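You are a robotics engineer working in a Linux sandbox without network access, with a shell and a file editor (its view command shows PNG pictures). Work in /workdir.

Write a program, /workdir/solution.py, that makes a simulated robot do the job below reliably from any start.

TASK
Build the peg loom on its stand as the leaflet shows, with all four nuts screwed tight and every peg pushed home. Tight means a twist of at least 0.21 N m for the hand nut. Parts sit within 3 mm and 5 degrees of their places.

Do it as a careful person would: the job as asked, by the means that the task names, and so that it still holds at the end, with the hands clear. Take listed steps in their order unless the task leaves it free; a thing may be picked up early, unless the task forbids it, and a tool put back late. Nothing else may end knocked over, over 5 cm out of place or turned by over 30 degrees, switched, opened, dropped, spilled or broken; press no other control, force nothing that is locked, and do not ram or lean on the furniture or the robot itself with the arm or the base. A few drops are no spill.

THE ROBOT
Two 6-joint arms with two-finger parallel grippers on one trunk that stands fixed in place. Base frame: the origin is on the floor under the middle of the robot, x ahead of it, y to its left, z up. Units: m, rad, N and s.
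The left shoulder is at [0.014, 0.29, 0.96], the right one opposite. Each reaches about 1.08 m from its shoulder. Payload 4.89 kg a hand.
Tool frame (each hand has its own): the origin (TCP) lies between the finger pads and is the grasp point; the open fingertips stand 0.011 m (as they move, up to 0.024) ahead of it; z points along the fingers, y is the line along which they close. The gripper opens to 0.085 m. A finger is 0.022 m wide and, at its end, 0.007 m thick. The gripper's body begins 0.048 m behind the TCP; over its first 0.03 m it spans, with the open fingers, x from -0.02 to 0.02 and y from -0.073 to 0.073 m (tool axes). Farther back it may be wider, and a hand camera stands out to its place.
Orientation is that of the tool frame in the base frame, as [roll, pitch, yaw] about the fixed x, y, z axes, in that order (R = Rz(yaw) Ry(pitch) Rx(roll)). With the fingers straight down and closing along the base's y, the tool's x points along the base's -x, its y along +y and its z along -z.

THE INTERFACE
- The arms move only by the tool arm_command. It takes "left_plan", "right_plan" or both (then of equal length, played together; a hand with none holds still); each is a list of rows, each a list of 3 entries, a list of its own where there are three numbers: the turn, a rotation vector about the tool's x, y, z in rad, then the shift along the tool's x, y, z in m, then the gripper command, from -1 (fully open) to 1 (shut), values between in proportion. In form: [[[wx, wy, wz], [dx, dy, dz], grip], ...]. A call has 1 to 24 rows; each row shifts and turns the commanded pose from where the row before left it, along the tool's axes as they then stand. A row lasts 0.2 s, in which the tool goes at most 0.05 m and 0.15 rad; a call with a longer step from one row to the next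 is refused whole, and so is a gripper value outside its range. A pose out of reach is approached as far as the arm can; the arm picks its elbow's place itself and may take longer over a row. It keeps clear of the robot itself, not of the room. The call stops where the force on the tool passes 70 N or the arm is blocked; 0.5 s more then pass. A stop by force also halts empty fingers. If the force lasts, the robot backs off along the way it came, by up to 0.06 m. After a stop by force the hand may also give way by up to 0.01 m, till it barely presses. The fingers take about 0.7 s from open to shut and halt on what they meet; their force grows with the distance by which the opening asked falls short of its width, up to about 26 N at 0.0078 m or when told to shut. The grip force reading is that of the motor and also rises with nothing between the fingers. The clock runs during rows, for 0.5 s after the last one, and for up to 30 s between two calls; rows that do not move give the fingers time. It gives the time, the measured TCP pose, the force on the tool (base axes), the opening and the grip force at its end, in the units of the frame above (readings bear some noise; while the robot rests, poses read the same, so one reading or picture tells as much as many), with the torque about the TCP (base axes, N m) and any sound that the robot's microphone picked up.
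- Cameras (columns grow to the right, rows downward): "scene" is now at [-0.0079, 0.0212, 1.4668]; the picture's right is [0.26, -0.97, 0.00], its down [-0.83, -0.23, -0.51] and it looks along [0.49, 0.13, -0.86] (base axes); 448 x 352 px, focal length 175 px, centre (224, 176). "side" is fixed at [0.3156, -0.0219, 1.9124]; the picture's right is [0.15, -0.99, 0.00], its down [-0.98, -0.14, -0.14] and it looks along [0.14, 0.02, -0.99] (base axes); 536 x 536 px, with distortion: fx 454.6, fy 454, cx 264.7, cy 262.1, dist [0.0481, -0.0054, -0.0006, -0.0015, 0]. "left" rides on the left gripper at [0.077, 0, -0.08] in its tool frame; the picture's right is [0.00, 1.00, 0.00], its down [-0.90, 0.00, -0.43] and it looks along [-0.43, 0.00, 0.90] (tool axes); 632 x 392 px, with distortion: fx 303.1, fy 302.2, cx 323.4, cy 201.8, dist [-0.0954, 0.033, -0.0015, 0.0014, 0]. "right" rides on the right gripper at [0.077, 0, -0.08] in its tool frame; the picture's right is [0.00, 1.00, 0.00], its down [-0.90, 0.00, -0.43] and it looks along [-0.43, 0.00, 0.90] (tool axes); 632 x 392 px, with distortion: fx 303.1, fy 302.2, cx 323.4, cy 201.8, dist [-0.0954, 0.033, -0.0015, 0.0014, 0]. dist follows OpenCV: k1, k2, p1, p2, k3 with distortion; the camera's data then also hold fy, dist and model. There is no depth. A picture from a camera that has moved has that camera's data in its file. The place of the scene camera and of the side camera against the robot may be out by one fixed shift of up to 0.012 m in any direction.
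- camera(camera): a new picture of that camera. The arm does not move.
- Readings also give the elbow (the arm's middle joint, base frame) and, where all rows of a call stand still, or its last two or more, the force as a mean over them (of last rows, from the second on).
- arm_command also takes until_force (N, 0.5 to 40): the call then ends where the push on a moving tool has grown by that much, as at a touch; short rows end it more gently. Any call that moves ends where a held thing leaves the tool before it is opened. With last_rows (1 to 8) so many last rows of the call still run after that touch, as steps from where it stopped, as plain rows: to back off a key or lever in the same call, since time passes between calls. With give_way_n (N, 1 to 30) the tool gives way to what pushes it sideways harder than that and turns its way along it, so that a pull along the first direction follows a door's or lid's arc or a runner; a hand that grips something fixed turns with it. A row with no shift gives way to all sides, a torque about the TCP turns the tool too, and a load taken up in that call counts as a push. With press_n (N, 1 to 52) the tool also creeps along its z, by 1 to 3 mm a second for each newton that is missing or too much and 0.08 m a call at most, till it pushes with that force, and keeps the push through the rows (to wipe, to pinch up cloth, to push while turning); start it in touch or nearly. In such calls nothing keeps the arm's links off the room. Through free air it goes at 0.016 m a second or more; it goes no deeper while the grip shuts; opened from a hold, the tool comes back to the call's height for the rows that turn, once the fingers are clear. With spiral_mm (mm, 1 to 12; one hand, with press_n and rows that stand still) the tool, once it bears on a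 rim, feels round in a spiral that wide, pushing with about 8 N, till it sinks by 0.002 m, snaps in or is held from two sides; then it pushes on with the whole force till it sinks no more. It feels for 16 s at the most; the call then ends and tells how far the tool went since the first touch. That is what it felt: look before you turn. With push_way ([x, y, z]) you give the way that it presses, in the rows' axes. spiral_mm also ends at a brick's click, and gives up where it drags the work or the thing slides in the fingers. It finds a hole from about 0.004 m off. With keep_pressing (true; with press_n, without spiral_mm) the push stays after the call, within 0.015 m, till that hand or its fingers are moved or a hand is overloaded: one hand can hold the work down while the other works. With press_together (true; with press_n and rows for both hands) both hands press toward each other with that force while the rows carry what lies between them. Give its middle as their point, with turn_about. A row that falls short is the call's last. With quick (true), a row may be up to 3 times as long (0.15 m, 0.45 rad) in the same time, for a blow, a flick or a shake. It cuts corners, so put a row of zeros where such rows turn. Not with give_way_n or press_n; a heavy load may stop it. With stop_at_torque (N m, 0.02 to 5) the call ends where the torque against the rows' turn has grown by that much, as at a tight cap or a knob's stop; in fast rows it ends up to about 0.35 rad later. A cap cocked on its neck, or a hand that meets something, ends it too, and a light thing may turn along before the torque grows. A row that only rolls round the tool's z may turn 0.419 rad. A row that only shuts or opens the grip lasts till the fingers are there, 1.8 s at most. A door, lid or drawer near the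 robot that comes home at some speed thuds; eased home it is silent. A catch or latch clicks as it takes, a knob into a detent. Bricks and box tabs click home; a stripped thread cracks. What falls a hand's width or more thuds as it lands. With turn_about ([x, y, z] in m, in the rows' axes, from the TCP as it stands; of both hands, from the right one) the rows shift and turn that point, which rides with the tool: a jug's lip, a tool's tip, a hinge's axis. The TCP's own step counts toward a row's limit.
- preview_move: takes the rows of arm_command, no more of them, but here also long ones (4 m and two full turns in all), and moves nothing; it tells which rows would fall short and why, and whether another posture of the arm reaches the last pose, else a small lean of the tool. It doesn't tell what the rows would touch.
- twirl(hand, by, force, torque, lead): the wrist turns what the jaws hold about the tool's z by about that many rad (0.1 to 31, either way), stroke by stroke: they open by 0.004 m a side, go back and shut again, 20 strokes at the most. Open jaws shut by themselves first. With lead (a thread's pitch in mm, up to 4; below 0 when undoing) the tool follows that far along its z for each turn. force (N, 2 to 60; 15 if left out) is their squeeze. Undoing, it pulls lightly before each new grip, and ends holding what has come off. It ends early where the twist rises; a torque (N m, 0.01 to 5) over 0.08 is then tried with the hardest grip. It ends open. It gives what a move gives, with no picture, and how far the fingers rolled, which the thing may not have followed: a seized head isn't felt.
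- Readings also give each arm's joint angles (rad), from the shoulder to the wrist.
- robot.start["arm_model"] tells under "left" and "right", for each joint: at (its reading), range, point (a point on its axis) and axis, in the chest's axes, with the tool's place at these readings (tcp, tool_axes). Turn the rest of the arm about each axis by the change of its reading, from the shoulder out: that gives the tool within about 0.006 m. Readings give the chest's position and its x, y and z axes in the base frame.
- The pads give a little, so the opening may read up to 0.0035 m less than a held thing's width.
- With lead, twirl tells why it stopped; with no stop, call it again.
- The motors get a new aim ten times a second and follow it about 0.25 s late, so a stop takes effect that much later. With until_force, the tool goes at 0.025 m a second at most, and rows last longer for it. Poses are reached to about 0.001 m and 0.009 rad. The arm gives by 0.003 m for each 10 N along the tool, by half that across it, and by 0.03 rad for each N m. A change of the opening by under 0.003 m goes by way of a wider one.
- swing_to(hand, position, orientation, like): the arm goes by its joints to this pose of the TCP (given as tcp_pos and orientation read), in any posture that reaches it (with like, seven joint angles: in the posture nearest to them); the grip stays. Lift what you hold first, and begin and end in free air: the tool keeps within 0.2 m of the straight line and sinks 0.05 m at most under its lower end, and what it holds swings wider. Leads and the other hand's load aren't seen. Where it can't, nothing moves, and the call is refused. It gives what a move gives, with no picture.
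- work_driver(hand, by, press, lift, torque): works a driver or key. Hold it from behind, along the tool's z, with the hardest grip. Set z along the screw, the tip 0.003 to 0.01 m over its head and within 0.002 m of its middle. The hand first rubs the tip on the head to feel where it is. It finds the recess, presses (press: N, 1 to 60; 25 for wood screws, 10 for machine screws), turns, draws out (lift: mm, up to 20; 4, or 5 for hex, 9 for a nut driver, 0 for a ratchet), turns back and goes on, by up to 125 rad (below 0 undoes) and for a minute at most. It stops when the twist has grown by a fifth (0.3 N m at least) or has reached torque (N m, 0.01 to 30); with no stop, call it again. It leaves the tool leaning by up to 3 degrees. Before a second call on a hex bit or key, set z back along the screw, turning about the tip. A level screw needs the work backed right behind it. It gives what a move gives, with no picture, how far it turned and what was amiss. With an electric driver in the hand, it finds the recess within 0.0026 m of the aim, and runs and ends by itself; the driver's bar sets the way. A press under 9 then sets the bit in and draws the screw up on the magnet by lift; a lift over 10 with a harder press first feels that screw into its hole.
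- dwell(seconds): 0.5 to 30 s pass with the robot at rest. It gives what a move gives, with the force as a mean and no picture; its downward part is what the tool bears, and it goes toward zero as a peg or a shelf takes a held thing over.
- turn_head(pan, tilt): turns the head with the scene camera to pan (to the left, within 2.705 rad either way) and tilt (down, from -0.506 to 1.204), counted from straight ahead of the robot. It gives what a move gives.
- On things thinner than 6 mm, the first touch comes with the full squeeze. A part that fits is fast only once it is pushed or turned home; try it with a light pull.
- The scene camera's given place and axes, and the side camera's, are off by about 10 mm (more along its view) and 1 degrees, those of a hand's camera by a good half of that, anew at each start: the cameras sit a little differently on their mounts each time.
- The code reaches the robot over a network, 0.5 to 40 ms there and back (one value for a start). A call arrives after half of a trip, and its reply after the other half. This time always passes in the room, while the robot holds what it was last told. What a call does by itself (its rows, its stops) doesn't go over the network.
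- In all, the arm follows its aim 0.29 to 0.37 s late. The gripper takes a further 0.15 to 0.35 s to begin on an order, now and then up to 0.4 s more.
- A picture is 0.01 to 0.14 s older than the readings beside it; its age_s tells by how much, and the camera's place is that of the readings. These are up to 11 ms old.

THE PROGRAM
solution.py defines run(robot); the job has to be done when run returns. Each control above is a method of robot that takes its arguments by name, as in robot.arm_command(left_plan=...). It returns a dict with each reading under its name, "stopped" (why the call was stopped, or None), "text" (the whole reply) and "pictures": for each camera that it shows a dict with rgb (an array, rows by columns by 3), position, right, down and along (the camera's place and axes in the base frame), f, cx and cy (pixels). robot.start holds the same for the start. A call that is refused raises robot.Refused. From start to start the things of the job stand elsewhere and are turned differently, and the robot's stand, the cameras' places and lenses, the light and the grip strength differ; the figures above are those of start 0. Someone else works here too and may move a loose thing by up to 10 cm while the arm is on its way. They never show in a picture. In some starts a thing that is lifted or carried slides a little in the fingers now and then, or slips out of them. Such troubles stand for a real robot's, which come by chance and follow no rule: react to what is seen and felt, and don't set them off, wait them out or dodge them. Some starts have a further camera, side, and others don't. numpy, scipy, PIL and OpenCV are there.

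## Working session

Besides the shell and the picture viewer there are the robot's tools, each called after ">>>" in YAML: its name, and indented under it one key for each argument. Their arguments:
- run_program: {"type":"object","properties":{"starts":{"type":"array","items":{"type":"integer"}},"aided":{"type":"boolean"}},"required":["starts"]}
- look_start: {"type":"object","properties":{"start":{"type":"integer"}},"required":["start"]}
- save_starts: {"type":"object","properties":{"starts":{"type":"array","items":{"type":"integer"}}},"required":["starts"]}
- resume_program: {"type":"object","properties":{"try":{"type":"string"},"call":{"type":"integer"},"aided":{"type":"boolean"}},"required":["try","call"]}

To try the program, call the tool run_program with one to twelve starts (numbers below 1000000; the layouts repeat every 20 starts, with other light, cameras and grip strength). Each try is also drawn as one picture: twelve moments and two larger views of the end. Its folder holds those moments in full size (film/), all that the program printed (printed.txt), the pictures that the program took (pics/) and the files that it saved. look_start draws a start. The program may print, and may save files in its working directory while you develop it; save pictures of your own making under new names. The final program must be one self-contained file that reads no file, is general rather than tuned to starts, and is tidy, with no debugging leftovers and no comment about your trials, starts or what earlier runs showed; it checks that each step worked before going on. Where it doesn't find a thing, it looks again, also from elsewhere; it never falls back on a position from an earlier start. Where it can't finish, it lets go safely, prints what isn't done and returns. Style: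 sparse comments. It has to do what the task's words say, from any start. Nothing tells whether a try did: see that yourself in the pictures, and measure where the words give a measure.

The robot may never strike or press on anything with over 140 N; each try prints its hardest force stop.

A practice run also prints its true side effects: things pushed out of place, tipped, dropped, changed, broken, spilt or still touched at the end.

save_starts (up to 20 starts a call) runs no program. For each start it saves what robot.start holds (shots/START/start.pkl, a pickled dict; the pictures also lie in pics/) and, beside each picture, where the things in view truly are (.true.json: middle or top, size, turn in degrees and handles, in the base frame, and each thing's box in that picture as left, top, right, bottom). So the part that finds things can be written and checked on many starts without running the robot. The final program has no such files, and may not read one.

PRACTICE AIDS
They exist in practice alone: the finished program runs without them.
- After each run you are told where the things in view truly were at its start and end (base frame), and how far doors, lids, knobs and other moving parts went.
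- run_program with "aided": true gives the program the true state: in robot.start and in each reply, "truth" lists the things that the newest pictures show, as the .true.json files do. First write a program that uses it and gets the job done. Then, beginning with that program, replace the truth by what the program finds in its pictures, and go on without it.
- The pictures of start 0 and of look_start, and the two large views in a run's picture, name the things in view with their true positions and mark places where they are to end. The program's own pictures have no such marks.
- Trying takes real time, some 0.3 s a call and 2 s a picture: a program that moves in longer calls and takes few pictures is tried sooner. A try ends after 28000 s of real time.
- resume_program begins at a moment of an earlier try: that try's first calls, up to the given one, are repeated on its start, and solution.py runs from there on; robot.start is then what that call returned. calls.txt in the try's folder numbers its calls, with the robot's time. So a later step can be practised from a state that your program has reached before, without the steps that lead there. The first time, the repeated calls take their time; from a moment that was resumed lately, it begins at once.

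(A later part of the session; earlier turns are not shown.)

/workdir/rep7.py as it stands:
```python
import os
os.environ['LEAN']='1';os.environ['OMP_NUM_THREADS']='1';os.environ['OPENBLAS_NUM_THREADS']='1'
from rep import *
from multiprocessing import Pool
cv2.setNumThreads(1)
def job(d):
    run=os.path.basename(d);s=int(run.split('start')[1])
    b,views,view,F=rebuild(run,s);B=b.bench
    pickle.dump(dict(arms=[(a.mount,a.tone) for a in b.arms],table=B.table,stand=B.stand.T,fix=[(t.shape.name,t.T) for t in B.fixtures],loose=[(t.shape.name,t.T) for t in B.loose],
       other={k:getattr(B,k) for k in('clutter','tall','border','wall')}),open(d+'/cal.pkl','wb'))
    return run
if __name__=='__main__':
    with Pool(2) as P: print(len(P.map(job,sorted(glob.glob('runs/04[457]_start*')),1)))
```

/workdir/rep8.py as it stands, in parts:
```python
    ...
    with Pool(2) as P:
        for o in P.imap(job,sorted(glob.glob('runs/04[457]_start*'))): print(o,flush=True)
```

>>> run_program:
  starts: [119200,120222,131243,142266,153289,164311,175334,186356,197378,208399]

```text
start 119200: the program ran to its end; ended at 1663 s after 880 calls; force stops 0; side effects: none; picture: runs/048_start119200/film.png
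truly, at the start (base frame, m): loom stand middle [0.492, 0.11, 0.773], turned -90.0 degrees; notched rail middle [0.504, 0.284, 0.749], turned 168.0 degrees; peg bar middle [0.445, 0.354, 0.749], turned -2.0 degrees; lease rod middle [0.301, 0.163, 0.758], turned -89.0 degrees; warp peg middle [0.302, -0.248, 0.76], turned -75.0 degrees; warp peg middle [0.655, -0.159, 0.76], turned -60.0 degrees; warp peg middle [0.378, -0.24, 0.76], turned -24.0 degrees; warp peg middle [0.275, -0.198, 0.76], turned -45.0 degrees; warp peg middle [0.421, -0.181, 0.76], turned 166.0 degrees; notched rail middle [0.507, 0.426, 0.749], turned 2.0 degrees; peg bar middle [0.453, 0.495, 0.749], turned 10.0 degrees; lease rod middle [0.345, 0.163, 0.758], turned -89.0 degrees; warp peg middle [0.641, -0.195, 0.76], turned 171.0 degrees; warp peg middle [0.605, -0.256, 0.76], turned -65.0 degrees; warp peg middle [0.436, -0.255, 0.76], turned -75.0 degrees; warp peg middle [0.373, -0.16, 0.76], turned 7.0 degrees
truly, at the end (base frame, m): loom stand middle [0.491, 0.111, 0.773], turned -91.0 degrees; notched rail middle [0.492, 0.211, 0.769], turned 179.0 degrees; peg bar middle [0.572, 0.11, 0.787], turned -91.0 degrees; lease rod middle [0.464, 0.112, 0.775], turned -91.0 degrees; warp peg middle [0.409, 0.145, 0.802], turned -45.0 degrees; warp peg middle [0.571, 0.049, 0.802], turned -53.0 degrees; warp peg middle [0.407, 0.082, 0.802], turned 5.0 degrees; warp peg middle [0.407, 0.052, 0.802], turned -19.0 degrees; warp peg middle [0.572, 0.142, 0.802], turned -163.0 degrees; notched rail middle [0.489, 0.011, 0.769], turned -1.0 degrees; peg bar middle [0.408, 0.113, 0.787], turned -91.0 degrees; lease rod middle [0.516, 0.111, 0.775], turned -91.0 degrees; warp peg middle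 [0.572, 0.111, 0.802], turned -175.0 degrees; warp peg middle [0.409, 0.175, 0.802], turned -24.0 degrees; warp peg middle [0.408, 0.114, 0.802], turned -63.0 degrees; warp peg middle [0.573, 0.173, 0.802], turned 40.0 degrees
the loom is built

start 120222: the program ran to its end; ended at 1548 s after 854 calls; force stops 0; side effects: none; picture: runs/048_start120222/film.png
truly, at the start (base frame, m): loom stand middle [0.479, 0.205, 0.773], turned -178.0 degrees; notched rail middle [0.431, 0.357, 0.749], turned -176.0 degrees; peg bar middle [0.402, 0.408, 0.749], turned 0.0 degrees; lease rod middle [0.244, 0.15, 0.758], turned -107.0 degrees; warp peg middle [0.595, -0.186, 0.76], turned 149.0 degrees; warp peg middle [0.339, -0.136, 0.76], turned -21.0 degrees; warp peg middle [0.293, -0.137, 0.76], turned 166.0 degrees; warp peg middle [0.365, -0.079, 0.76], turned 9.0 degrees; warp peg middle [0.549, -0.027, 0.76], turned -148.0 degrees; notched rail middle [0.337, 0.472, 0.749], turned 0.0 degrees; peg bar middle [0.4, 0.536, 0.749], turned -9.0 degrees; lease rod middle [0.286, 0.138, 0.758], turned -107.0 degrees; warp peg middle [0.319, -0.085, 0.76], turned -137.0 degrees; warp peg middle [0.354, -0.225, 0.76], turned -111.0 degrees; warp peg middle [0.383, -0.143, 0.76], turned 135.0 degrees; warp peg middle [0.241, -0.085, 0.76], turned -58.0 degrees
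truly, at the end (base frame, m): loom stand middle [0.477, 0.206, 0.773], turned -178.0 degrees; notched rail middle [0.377, 0.203, 0.769], turned 92.0 degrees; peg bar middle [0.475, 0.288, 0.787], turned 2.0 degrees; lease rod middle [0.477, 0.18, 0.775], turned 2.0 degrees; warp peg middle [0.448, 0.124, 0.802], turned 162.0 degrees; warp peg middle [0.51, 0.125, 0.802], turned 15.0 degrees; warp peg middle [0.479, 0.124, 0.802], turned -167.0 degrees; warp peg middle [0.506, 0.289, 0.802], turned 54.0 degrees; warp peg middle [0.537, 0.29, 0.802], turned -115.0 degrees; notched rail middle [0.577, 0.209, 0.769], turned -88.0 degrees; peg bar middle [0.479, 0.124, 0.787], turned 1.0 degrees; lease rod middle [0.477, 0.232, 0.775], turned -178.0 degrees; warp peg middle [0.475, 0.288, 0.802], turned -97.0 degrees; warp peg middle [0.417, 0.123, 0.802], turned -90.0 degrees; warp peg middle [0.541, 0.126, 0.802], turned 174.0 degrees; warp peg middle [0.413, 0.287, 0.802], turned 2.0 degrees
trying again: the nut was not caught squarely
the loom is built

start 131243: the program ran to its end; ended at 1538 s after 1013 calls; force stops 0; side effects: none; picture: runs/048_start131243/film.png
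truly, at the start (base frame, m): loom stand middle [0.477, 0.118, 0.773], turned -81.0 degrees; notched rail middle [0.39, 0.282, 0.749], turned 0.0 degrees; peg bar middle [0.408, 0.344, 0.749], turned 1.0 degrees; lease rod middle [0.22, 0.127, 0.758], turned -96.0 degrees; warp peg middle [0.537, -0.149, 0.76], turned 32.0 degrees; warp peg middle [0.581, -0.263, 0.76], turned -72.0 degrees; warp peg middle [0.381, -0.095, 0.76], turned -25.0 degrees; warp peg middle [0.341, -0.26, 0.76], turned -102.0 degrees; warp peg middle [0.387, -0.146, 0.76], turned 122.0 degrees; notched rail middle [0.367, 0.395, 0.749], turned 3.0 degrees; peg bar middle [0.401, 0.493, 0.749], turned 22.0 degrees; lease rod middle [0.264, 0.123, 0.758], turned -96.0 degrees; warp peg middle [0.58, -0.074, 0.76], turned 61.0 degrees; warp peg middle [0.24, -0.047, 0.76], turned 155.0 degrees; warp peg middle [0.345, -0.23, 0.76], turned 91.0 degrees; warp peg middle [0.358, -0.191, 0.76], turned 70.0 degrees
truly, at the end (base frame, m): loom stand middle [0.475, 0.12, 0.773], turned -81.0 degrees; notched rail middle [0.459, 0.219, 0.769], turned 9.0 degrees; peg bar middle [0.556, 0.134, 0.787], turned -81.0 degrees; lease rod middle [0.45, 0.116, 0.775], turned -81.0 degrees; warp peg middle [0.561, 0.103, 0.802], turned 47.0 degrees; warp peg middle [0.385, 0.169, 0.802], turned -57.0 degrees; warp peg middle [0.556, 0.134, 0.802], turned -3.0 degrees; warp peg middle [0.39, 0.139, 0.802], turned -65.0 degrees; warp peg middle [0.546, 0.195, 0.802], turned 160.0 degrees; notched rail middle [0.491, 0.022, 0.769], turned 9.0 degrees; peg bar middle [0.394, 0.108, 0.787], turned -81.0 degrees; lease rod middle [0.501, 0.126, 0.775], turned -81.0 degrees; warp peg middle [0.566, 0.072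, 0.802], turned 75.0 degrees; warp peg middle [0.404, 0.047, 0.802], turned 177.0 degrees; warp peg middle [0.394, 0.108, 0.802], turned 116.0 degrees; warp peg middle [0.399, 0.077, 0.802], turned 92.0 degrees
trying again: the bar was not caught squarely
the loom is built

start 142266: the program ran to its end; ended at 1517 s after 821 calls; force stops 0; side effects: none; picture: runs/048_start142266/film.png
truly, at the start (base frame, m): loom stand middle [0.574, 0.174, 0.773], turned -90.0 degrees; notched rail middle [0.582, 0.338, 0.749], turned -6.0 degrees; peg bar middle [0.538, 0.395, 0.749], turned -2.0 degrees; lease rod middle [0.334, 0.161, 0.758], turned -82.0 degrees; warp peg middle [0.314, -0.013, 0.76], turned 138.0 degrees; warp peg middle [0.655, -0.061, 0.76], turned -150.0 degrees; warp peg middle [0.407, -0.072, 0.76], turned 44.0 degrees; warp peg middle [0.668, 0.017, 0.76], turned 119.0 degrees; warp peg middle [0.381, -0.03, 0.76], turned 18.0 degrees; notched rail middle [0.559, 0.484, 0.749], turned -9.0 degrees; peg bar middle [0.494, 0.562, 0.749], turned -5.0 degrees; lease rod middle [0.377, 0.167, 0.758], turned -82.0 degrees; warp peg middle [0.495, -0.186, 0.746], turned 92.0 degrees; warp peg middle [0.63, -0.172, 0.76], turned -86.0 degrees; warp peg middle [0.632, 0.015, 0.76], turned -117.0 degrees; warp peg middle [0.43, -0.127, 0.76], turned 135.0 degrees
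truly, at the end (base frame, m): loom stand middle [0.574, 0.175, 0.773], turned -90.0 degrees; notched rail middle [0.573, 0.275, 0.769], turned 0.0 degrees; peg bar middle [0.656, 0.176, 0.787], turned -90.0 degrees; lease rod middle [0.547, 0.174, 0.775], turned -90.0 degrees; warp peg middle [0.491, 0.144, 0.802], turned 168.0 degrees; warp peg middle [0.656, 0.175, 0.802], turned -134.0 degrees; warp peg middle [0.492, 0.113, 0.802], turned 58.0 degrees; warp peg middle [0.656, 0.114, 0.802], turned 104.0 degrees; warp peg middle [0.655, 0.237, 0.802], turned 33.0 degrees; notched rail middle [0.574, 0.075, 0.769], turned 0.0 degrees; peg bar middle [0.491, 0.175, 0.787], turned -90.0 degrees; lease rod middle [0.599, 0.175, 0.775], turned -90.0 degrees; warp peg middle [0.492, 0.237, 0.802], turned 144.0 degrees; warp peg middle [0.492, 0.206, 0.802], turned -58.0 degrees; warp peg middle [0.656, 0.145, 0.802], turned -101.0 degrees; warp peg middle [0.491, 0.175, 0.802], turned 155.0 degrees
the loom is built

start 153289: the program ran to its end; ended at 1790 s after 993 calls; force stops 0; side effects: none; picture: runs/048_start153289/film.png
truly, at the start (base frame, m): loom stand middle [0.478, 0.209, 0.773], turned -92.0 degrees; notched rail middle [0.388, 0.39, 0.749], turned -174.0 degrees; peg bar middle [0.433, 0.448, 0.749], turned -1.0 degrees; lease rod middle [0.29, 0.21, 0.758], turned -90.0 degrees; warp peg middle [0.613, 0.064, 0.76], turned -170.0 degrees; warp peg middle [0.422, -0.142, 0.76], turned 171.0 degrees; warp peg middle [0.278, -0.006, 0.76], turned -40.0 degrees; warp peg middle [0.28, 0.062, 0.76], turned 97.0 degrees; warp peg middle [0.347, 0.042, 0.76], turned 126.0 degrees; notched rail middle [0.44, 0.5,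 0.749], turned 0.0 degrees; peg bar middle [0.376, 0.574, 0.749], turned 167.0 degrees; lease rod middle [0.334, 0.21, 0.758], turned -90.0 degrees; warp peg middle [0.338, -0.104, 0.76], turned -47.0 degrees; warp peg middle [0.626, -0.004, 0.76], turned -39.0 degrees; warp peg middle [0.284, -0.081, 0.76], turned 160.0 degrees; warp peg middle [0.44, -0.039, 0.76], turned -111.0 degrees
truly, at the end (base frame, m): loom stand middle [0.478, 0.21, 0.773], turned -92.0 degrees; notched rail middle [0.475, 0.11, 0.769], turned 178.0 degrees; peg bar middle [0.56, 0.207, 0.787], turned -92.0 degrees; lease rod middle [0.452, 0.211, 0.775], turned -92.0 degrees; warp peg middle [0.558, 0.145, 0.802], turned -167.0 degrees; warp peg middle [0.398, 0.244, 0.802], turned -150.0 degrees; warp peg middle [0.394, 0.152, 0.802], turned -15.0 degrees; warp peg middle [0.562, 0.269, 0.802], turned 128.0 degrees; warp peg middle [0.56, 0.207, 0.802], turned 151.0 degrees; notched rail middle [0.482, 0.31, 0.769], turned -2.0 degrees; peg bar middle [0.396, 0.214, 0.787], turned 88.0 degrees; lease rod middle [0.505, 0.21, 0.775], turned -92.0 degrees; warp peg middle [0.396, 0.214, 0.802], turned -22.0 degrees; warp peg middle [0.559, 0.176, 0.802], turned -28.0 degrees; warp peg middle [0.395, 0.182, 0.802], turned -178.0 degrees; warp peg middle [0.561, 0.238, 0.802], turned -82.0 degrees
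trying again: the fingers met something beside the rail
trying again: the rail does not go in
trying again: the rail lies the other way round
the loom is built

start 164311: the program ran to its end; ended at 1565 s after 867 calls; force stops 0; side effects: none; picture: runs/048_start164311/film.png
truly, at the start (base frame, m): loom stand middle [0.565, 0.244, 0.773], turned -88.0 degrees; notched rail middle [0.471, 0.434, 0.749], turned 2.0 degrees; peg bar middle [0.458, 0.485, 0.749], turned 0.0 degrees; lease rod middle [0.323, 0.255, 0.758], turned -91.0 degrees; warp peg middle [0.496, -0.112, 0.76], turned -161.0 degrees; warp peg middle [0.335, 0.103, 0.76], turned -94.0 degrees; warp peg middle [0.641, 0.057, 0.76], turned 173.0 degrees; warp peg middle [0.496, 0.089, 0.76], turned -8.0 degrees; warp peg middle [0.484, 0.058, 0.76], turned -176.0 degrees; notched rail middle [0.543, 0.544, 0.749], turned 1.0 degrees; peg bar middle [0.562, 0.639, 0.749], turned -22.0 degrees; lease rod middle [0.367, 0.254, 0.758], turned -91.0 degrees; warp peg middle [0.672, -0.119, 0.76], turned -12.0 degrees; warp peg middle [0.48, -0.068, 0.76], turned -108.0 degrees; warp peg middle [0.371, 0.066, 0.76], turned 71.0 degrees; warp peg middle [0.716, 0.002, 0.76], turned 168.0 degrees
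truly, at the end (base frame, m): loom stand middle [0.56, 0.242, 0.773], turned -89.0 degrees; notched rail middle [0.557, 0.342, 0.769], turned 1.0 degrees; peg bar middle [0.642, 0.244, 0.787], turned -89.0 degrees; lease rod middle [0.534, 0.242, 0.775], turned -89.0 degrees; warp peg middle [0.478, 0.271, 0.802], turned -135.0 degrees; warp peg middle [0.479, 0.21, 0.802], turned -76.0 degrees; warp peg middle [0.642, 0.213, 0.802], turned -177.0 degrees; warp peg middle [0.641, 0.244, 0.802], turned 8.0 degrees; warp peg middle [0.641, 0.275, 0.802], turned -151.0 degrees; notched rail middle [0.562, 0.142, 0.769], turned 2.0 degrees; peg bar middle [0.478, 0.24, 0.787], turned -89.0 degrees; lease rod middle [0.586, 0.243, 0.775], turned -89.0 degrees; warp peg middle [0.477, 0.303, 0.802], turned 21.0 degrees; warp peg middle [0.478, 0.24, 0.802], turned -81.0 degrees; warp peg middle [0.479, 0.179, 0.802], turned 93.0 degrees; warp peg middle [0.64, 0.306, 0.802], turned -159.0 degrees
the loom is built

start 175334: the program ran to its end; ended at 1698 s after 948 calls; force stops 0; side effects: none; picture: runs/048_start175334/film.png
truly, at the start (base frame, m): loom stand middle [0.447, 0.213, 0.773], turned -91.0 degrees; notched rail middle [0.396, 0.372, 0.749], turned -3.0 degrees; peg bar middle [0.469, 0.456, 0.749], turned -15.0 degrees; lease rod middle [0.222, 0.175, 0.758], turned -91.0 degrees; warp peg middle [0.58, 0.101, 0.76], turned 22.0 degrees; warp peg middle [0.38, 0.056, 0.76], turned -58.0 degrees; warp peg middle [0.618, -0.071, 0.76], turned 152.0 degrees; warp peg middle [0.38, -0.043, 0.76], turned 172.0 degrees; warp peg middle [0.245, 0.026, 0.76], turned 71.0 degrees; notched rail middle [0.424, 0.553, 0.749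], turned 2.0 degrees; peg bar middle [0.448, 0.615, 0.749], turned 6.0 degrees; lease rod middle [0.266, 0.175, 0.758], turned -91.0 degrees; warp peg middle [0.323, -0.055, 0.76], turned 153.0 degrees; warp peg middle [0.488, -0.18, 0.746], turned 161.0 degrees; warp peg middle [0.36, 0.008, 0.76], turned 73.0 degrees; warp peg middle [0.283, -0.108, 0.76], turned 69.0 degrees
truly, at the end (base frame, m): loom stand middle [0.449, 0.214, 0.773], turned -92.0 degrees; notched rail middle [0.452, 0.314, 0.769], turned -2.0 degrees; peg bar middle [0.531, 0.211, 0.787], turned -92.0 degrees; lease rod middle [0.423, 0.215, 0.775], turned -92.0 degrees; warp peg middle [0.528, 0.149, 0.802], turned -24.0 degrees; warp peg middle [0.529, 0.18, 0.802], turned -29.0 degrees; warp peg middle [0.533, 0.273, 0.802], turned 166.0 degrees; warp peg middle [0.532, 0.242, 0.802], turned -161.0 degrees; warp peg middle [0.364, 0.156, 0.802], turned 87.0 degrees; notched rail middle [0.445, 0.114, 0.769], turned -2.0 degrees; peg bar middle [0.367, 0.218, 0.787], turned -93.0 degrees; lease rod middle [0.475, 0.213, 0.775], turned -92.0 degrees; warp peg middle [0.365, 0.187, 0.802], turned -175.0 degrees; warp peg middle [0.369, 0.28, 0.802], turned -174.0 degrees; warp peg middle [0.531, 0.211, 0.802], turned 103.0 degrees; warp peg middle [0.367, 0.218, 0.802], turned 100.0 degrees
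the loom is built

start 186356: the program ran to its end; ended at 1562 s after 869 calls; force stops 0; side effects: none; picture: runs/048_start186356/film.png
truly, at the start (base frame, m): loom stand middle [0.435, 0.217, 0.773], turned -91.0 degrees; notched rail middle [0.369, 0.373, 0.749], turned -176.0 degrees; peg bar middle [0.442, 0.44, 0.749], turned -2.0 degrees; lease rod middle [0.239, 0.205, 0.758], turned -84.0 degrees; warp peg middle [0.57, 0.043, 0.76], turned -65.0 degrees; warp peg middle [0.357, -0.142, 0.76], turned -24.0 degrees; warp peg middle [0.542, 0.001, 0.76], turned -74.0 degrees; warp peg middle [0.621, -0.133, 0.76], turned 179.0 degrees; warp peg middle [0.216, -0.005, 0.76], turned -79.0 degrees; notched rail middle [0.34, 0.522, 0.749], turned -8.0 degrees; peg bar middle [0.468, 0.594, 0.749], turned 3.0 degrees; lease rod middle [0.282, 0.21, 0.758], turned -84.0 degrees; warp peg middle [0.574, 0.134, 0.76], turned 19.0 degrees; warp peg middle [0.589, -0.118, 0.76], turned 80.0 degrees; warp peg middle [0.256, -0.167, 0.76], turned 96.0 degrees; warp peg middle [0.528, -0.051, 0.76], turned -84.0 degrees
truly, at the end (base frame, m): loom stand middle [0.434, 0.215, 0.773], turned -91.0 degrees; notched rail middle [0.437, 0.315, 0.769], turned 179.0 degrees; peg bar middle [0.517, 0.213, 0.787], turned -91.0 degrees; lease rod middle [0.409, 0.217, 0.775], turned -91.0 degrees; warp peg middle [0.516, 0.182, 0.802], turned -55.0 degrees; warp peg middle [0.352, 0.186, 0.802], turned 3.0 degrees; warp peg middle [0.517, 0.213, 0.802], turned -62.0 degrees; warp peg middle [0.354, 0.279, 0.802], turned -149.0 degrees; warp peg middle [0.351, 0.155, 0.802], turned -10.0 degrees; notched rail middle [0.433, 0.114,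 0.769], turned -1.0 degrees; peg bar middle [0.353, 0.217, 0.787], turned -91.0 degrees; lease rod middle [0.461, 0.215, 0.775], turned -91.0 degrees; warp peg middle [0.515, 0.151, 0.802], turned 53.0 degrees; warp peg middle [0.354, 0.248, 0.802], turned 119.0 degrees; warp peg middle [0.353, 0.217, 0.802], turned 131.0 degrees; warp peg middle [0.517, 0.243, 0.802], turned -49.0 degrees
the loom is built

start 197378: the program ran to its end; ended at 1548 s after 829 calls; force stops 0; side effects: none; picture: runs/048_start197378/film.png
truly, at the start (base frame, m): loom stand middle [0.483, 0.223, 0.773], turned -87.0 degrees; notched rail middle [0.44, 0.382, 0.749], turned 0.0 degrees; peg bar middle [0.425, 0.432, 0.749], turned -179.0 degrees; lease rod middle [0.272, 0.217, 0.758], turned -94.0 degrees; warp peg middle [0.364, -0.063, 0.76], turned 56.0 degrees; warp peg middle [0.263, -0.055, 0.76], turned 152.0 degrees; warp peg middle [0.513, -0.175, 0.76], turned -122.0 degrees; warp peg middle [0.617, 0.086, 0.76], turned 20.0 degrees; warp peg middle [0.552, -0.035, 0.746], turned 102.0 degrees; notched rail middle [0.456, 0.518, 0.749], turned 3.0 degrees; peg bar middle [0.528, 0.601, 0.749], turned -9.0 degrees; lease rod middle [0.316, 0.214, 0.758], turned -94.0 degrees; warp peg middle [0.329, -0.114, 0.76], turned 94.0 degrees; warp peg middle [0.397, -0.063, 0.76], turned 92.0 degrees; warp peg middle [0.696, 0.056, 0.76], turned 121.0 degrees; warp peg middle [0.391, -0.126, 0.76], turned 77.0 degrees
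truly, at the end (base frame, m): loom stand middle [0.483, 0.223, 0.773], turned -88.0 degrees; notched rail middle [0.48, 0.324, 0.769], turned 2.0 degrees; peg bar middle [0.565, 0.227, 0.787], turned 92.0 degrees; lease rod middle [0.457, 0.223, 0.775], turned -88.0 degrees; warp peg middle [0.563, 0.289, 0.802], turned 94.0 degrees; warp peg middle [0.402, 0.159, 0.802], turned -143.0 degrees; warp peg middle [0.399, 0.252, 0.802], turned -87.0 degrees; warp peg middle [0.568, 0.165, 0.802], turned 25.0 degrees; warp peg middle [0.398, 0.283, 0.802], turned 44.0 degrees; notched rail middle [0.486, 0.124, 0.769], turned 2.0 degrees; peg bar middle [0.4, 0.221, 0.787], turned -88.0 degrees; lease rod middle [0.509, 0.225, 0.775], turned -88.0 degrees; warp peg middle [0.401, 0.19, 0.802], turned 122.0 degrees; warp peg middle [0.564, 0.258, 0.802], turned 136.0 degrees; warp peg middle [0.566, 0.196, 0.802], turned 123.0 degrees; warp peg middle [0.401, 0.221, 0.802], turned 108.0 degrees
the loom is built

start 208399: the program ran to its end; ended at 1545 s after 806 calls; force stops 0; side effects: none; picture: runs/048_start208399/film.png
truly, at the start (base frame, m): loom stand middle [0.513, 0.128, 0.773], turned -93.0 degrees; notched rail middle [0.44, 0.282, 0.749], turned 0.0 degrees; peg bar middle [0.479, 0.337, 0.749], turned -1.0 degrees; lease rod middle [0.313, 0.112, 0.758], turned -81.0 degrees; warp peg middle [0.592, -0.09, 0.76], turned -66.0 degrees; warp peg middle [0.439, -0.256, 0.76], turned 148.0 degrees; warp peg middle [0.35, -0.036, 0.76], turned -147.0 degrees; warp peg middle [0.615, -0.257, 0.76], turned -171.0 degrees; warp peg middle [0.582, -0.038, 0.76], turned -92.0 degrees; notched rail middle [0.475, 0.41, 0.749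], turned -8.0 degrees; peg bar middle [0.471, 0.474, 0.749], turned -3.0 degrees; lease rod middle [0.356, 0.119, 0.758], turned -81.0 degrees; warp peg middle [0.453, -0.028, 0.76], turned -7.0 degrees; warp peg middle [0.658, -0.126, 0.76], turned 1.0 degrees; warp peg middle [0.436, -0.105, 0.76], turned 114.0 degrees; warp peg middle [0.67, -0.078, 0.76], turned -107.0 degrees
truly, at the end (base frame, m): loom stand middle [0.513, 0.13, 0.773], turned -95.0 degrees; notched rail middle [0.521, 0.23, 0.769], turned -5.0 degrees; peg bar middle [0.594, 0.124, 0.787], turned -95.0 degrees; lease rod middle [0.487, 0.133, 0.775], turned -95.0 degrees; warp peg middle [0.591, 0.093, 0.802], turned -45.0 degrees; warp peg middle [0.435, 0.168, 0.802], turned -177.0 degrees; warp peg middle [0.427, 0.076, 0.802], turned -118.0 degrees; warp peg middle [0.437, 0.199, 0.802], turned -135.0 degrees; warp peg middle [0.589, 0.062, 0.802], turned -83.0 degrees; notched rail middle [0.505, 0.031, 0.769], turned -4.0 degrees; peg bar middle [0.432, 0.138, 0.787], turned -95.0 degrees; lease rod middle [0.539, 0.129, 0.775], turned -95.0 degrees; warp peg middle [0.594, 0.124, 0.802], turned 1.0 degrees; warp peg middle [0.432, 0.138, 0.802], turned 5.0 degrees; warp peg middle [0.429, 0.107, 0.802], turned 122.0 degrees; warp peg middle [0.599, 0.186, 0.802], turned -90.0 degrees
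trying again: the bar was not caught squarely
the loom is built
```

```bash
cd /workdir; cmp solution.py final_v2.py && echo same; python - <<'E'
import glob,os
from PIL import Image, ImageDraw
key=lambda f:int(os.path.basename(f).split('_')[0])
ds=sorted(glob.glob('runs/048_*'))
M=Image.new('RGB',(632*3,392*4))
for i,d in enumerate(ds):
    fs=sorted(glob.glob(d+'/pics/*.png'),key=key)
    im=Image.open(fs[-3]).convert('RGB');ImageDraw.Draw(im).text((4,4),d,fill=(255,255,0));M.paste(im,(i%3*632,i//3*392))
M.save('v/e1.png')
fs=[f for f in sorted(glob.glob('runs/048_start153289/pics/*.png'),key=key) if key(f)][20:50]
M=Image.new('RGB',(380*5,236*6))
for i,f in enumerate(fs):
    im=Image.open(f).convert('RGB').resize((380,236));ImageDraw.Draw(im).text((4,4),os.path.basename(f),fill=(255,255,0));M.paste(im,(i%5*380,i//5*236))
M.save('v/e2.png')
E
sed -i "s/runs\/04\[457\]_start\*/runs\/048_start*/" rep7.py rep8.py; python rep7.py; python rep8.py; grep -n "open(\|pickle\|truth\|note(\|import os\|import sys" solution.py
```

```text
same
10
048_start119200        True  |   0.1   0.3  ( -0.3   0.6  -0.0) |  -0.3  -0.1  ( -0.3   0.2  -0.4)
048_start120222        True  |  -0.3  -0.3  ( -0.2  -0.3  -0.2) |   0.5   0.5  (  0.3   0.5   0.4)
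048_start131243        True  |   1.6   1.4  (  1.3   1.4   1.6) |  -0.6  -0.7  ( -0.7  -0.8  -0.6)
048_start142266        True  |  -0.6  -0.6  ( -0.8  -0.5  -0.4) |  -0.7  -0.7  ( -0.7  -0.7  -0.8)
048_start153289        True  |   0.5   0.5  (  0.1   0.4   0.6) |  -0.6  -0.5  ( -0.6  -0.5  -0.5)
048_start164311        True  |  -0.0  -0.0  ( -0.1  -0.1   0.3) |   0.5   0.5  (  0.4   0.3   0.8)
048_start175334        True  |   0.0   0.1  ( -0.0  -0.1   0.2) |  -0.5  -0.5  ( -0.5  -0.6  -0.5)
048_start186356        True  |   0.7   0.6  (  0.6   0.5   0.7) |   1.9   1.9  (  1.8   1.8   1.9)
048_start197378        True  |   0.2   0.1  (  0.0   0.1   0.2) |   0.2   0.1  (  0.1   0.1   0.3)
048_start208399        True  |   0.1   0.2  (  0.2  -0.0   0.3) |   0.1   0.1  (  0.2  -0.1   0.2)
```

View /workdir/v/e1.png

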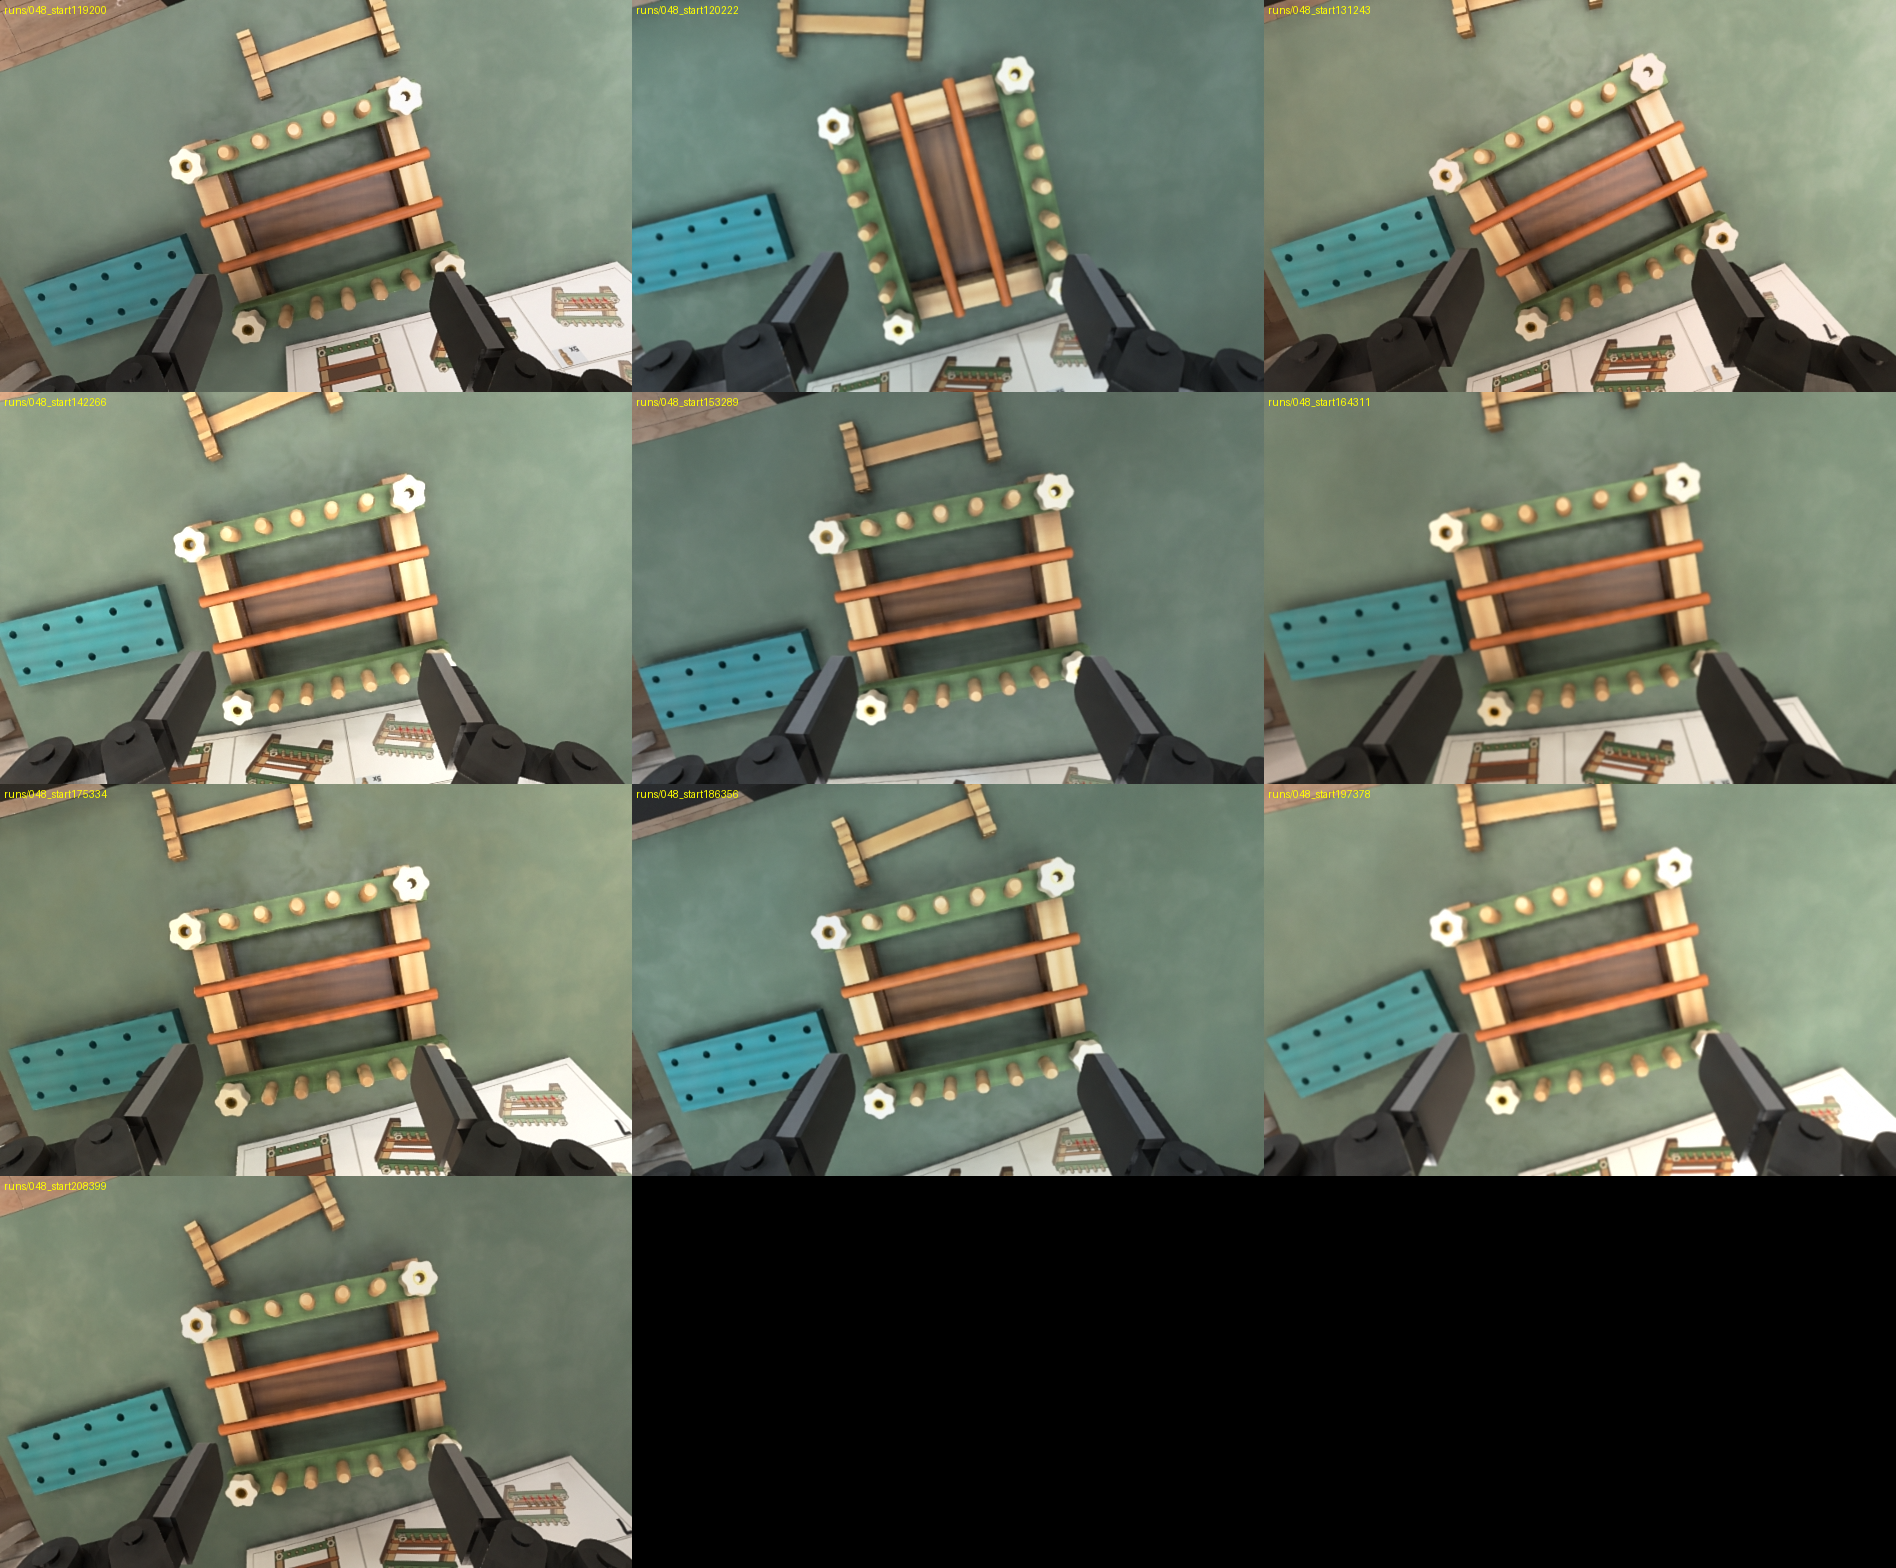

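View /workdir/v/e2.png

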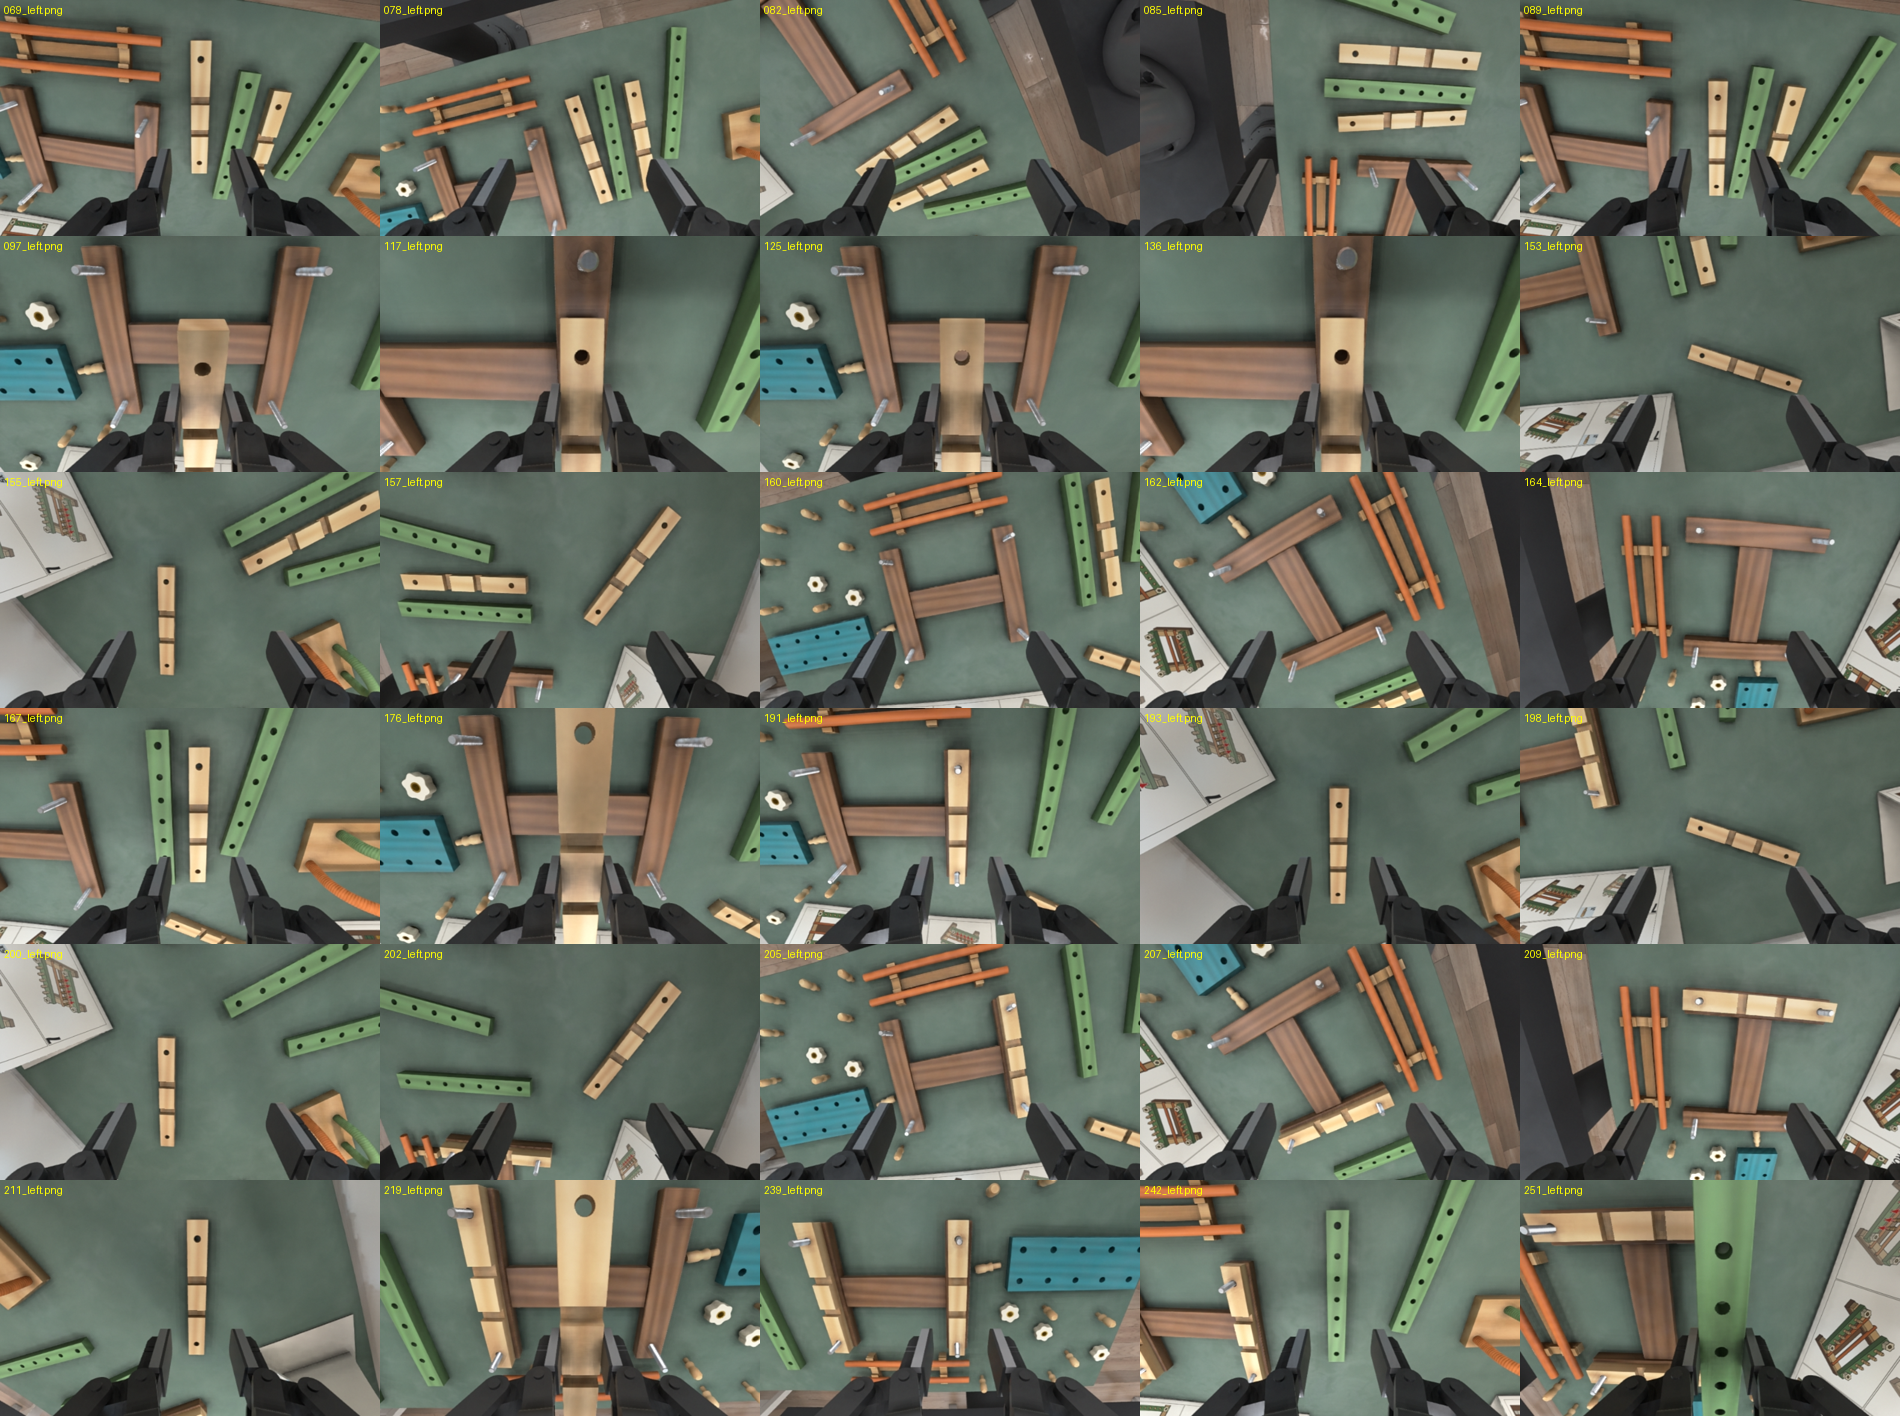

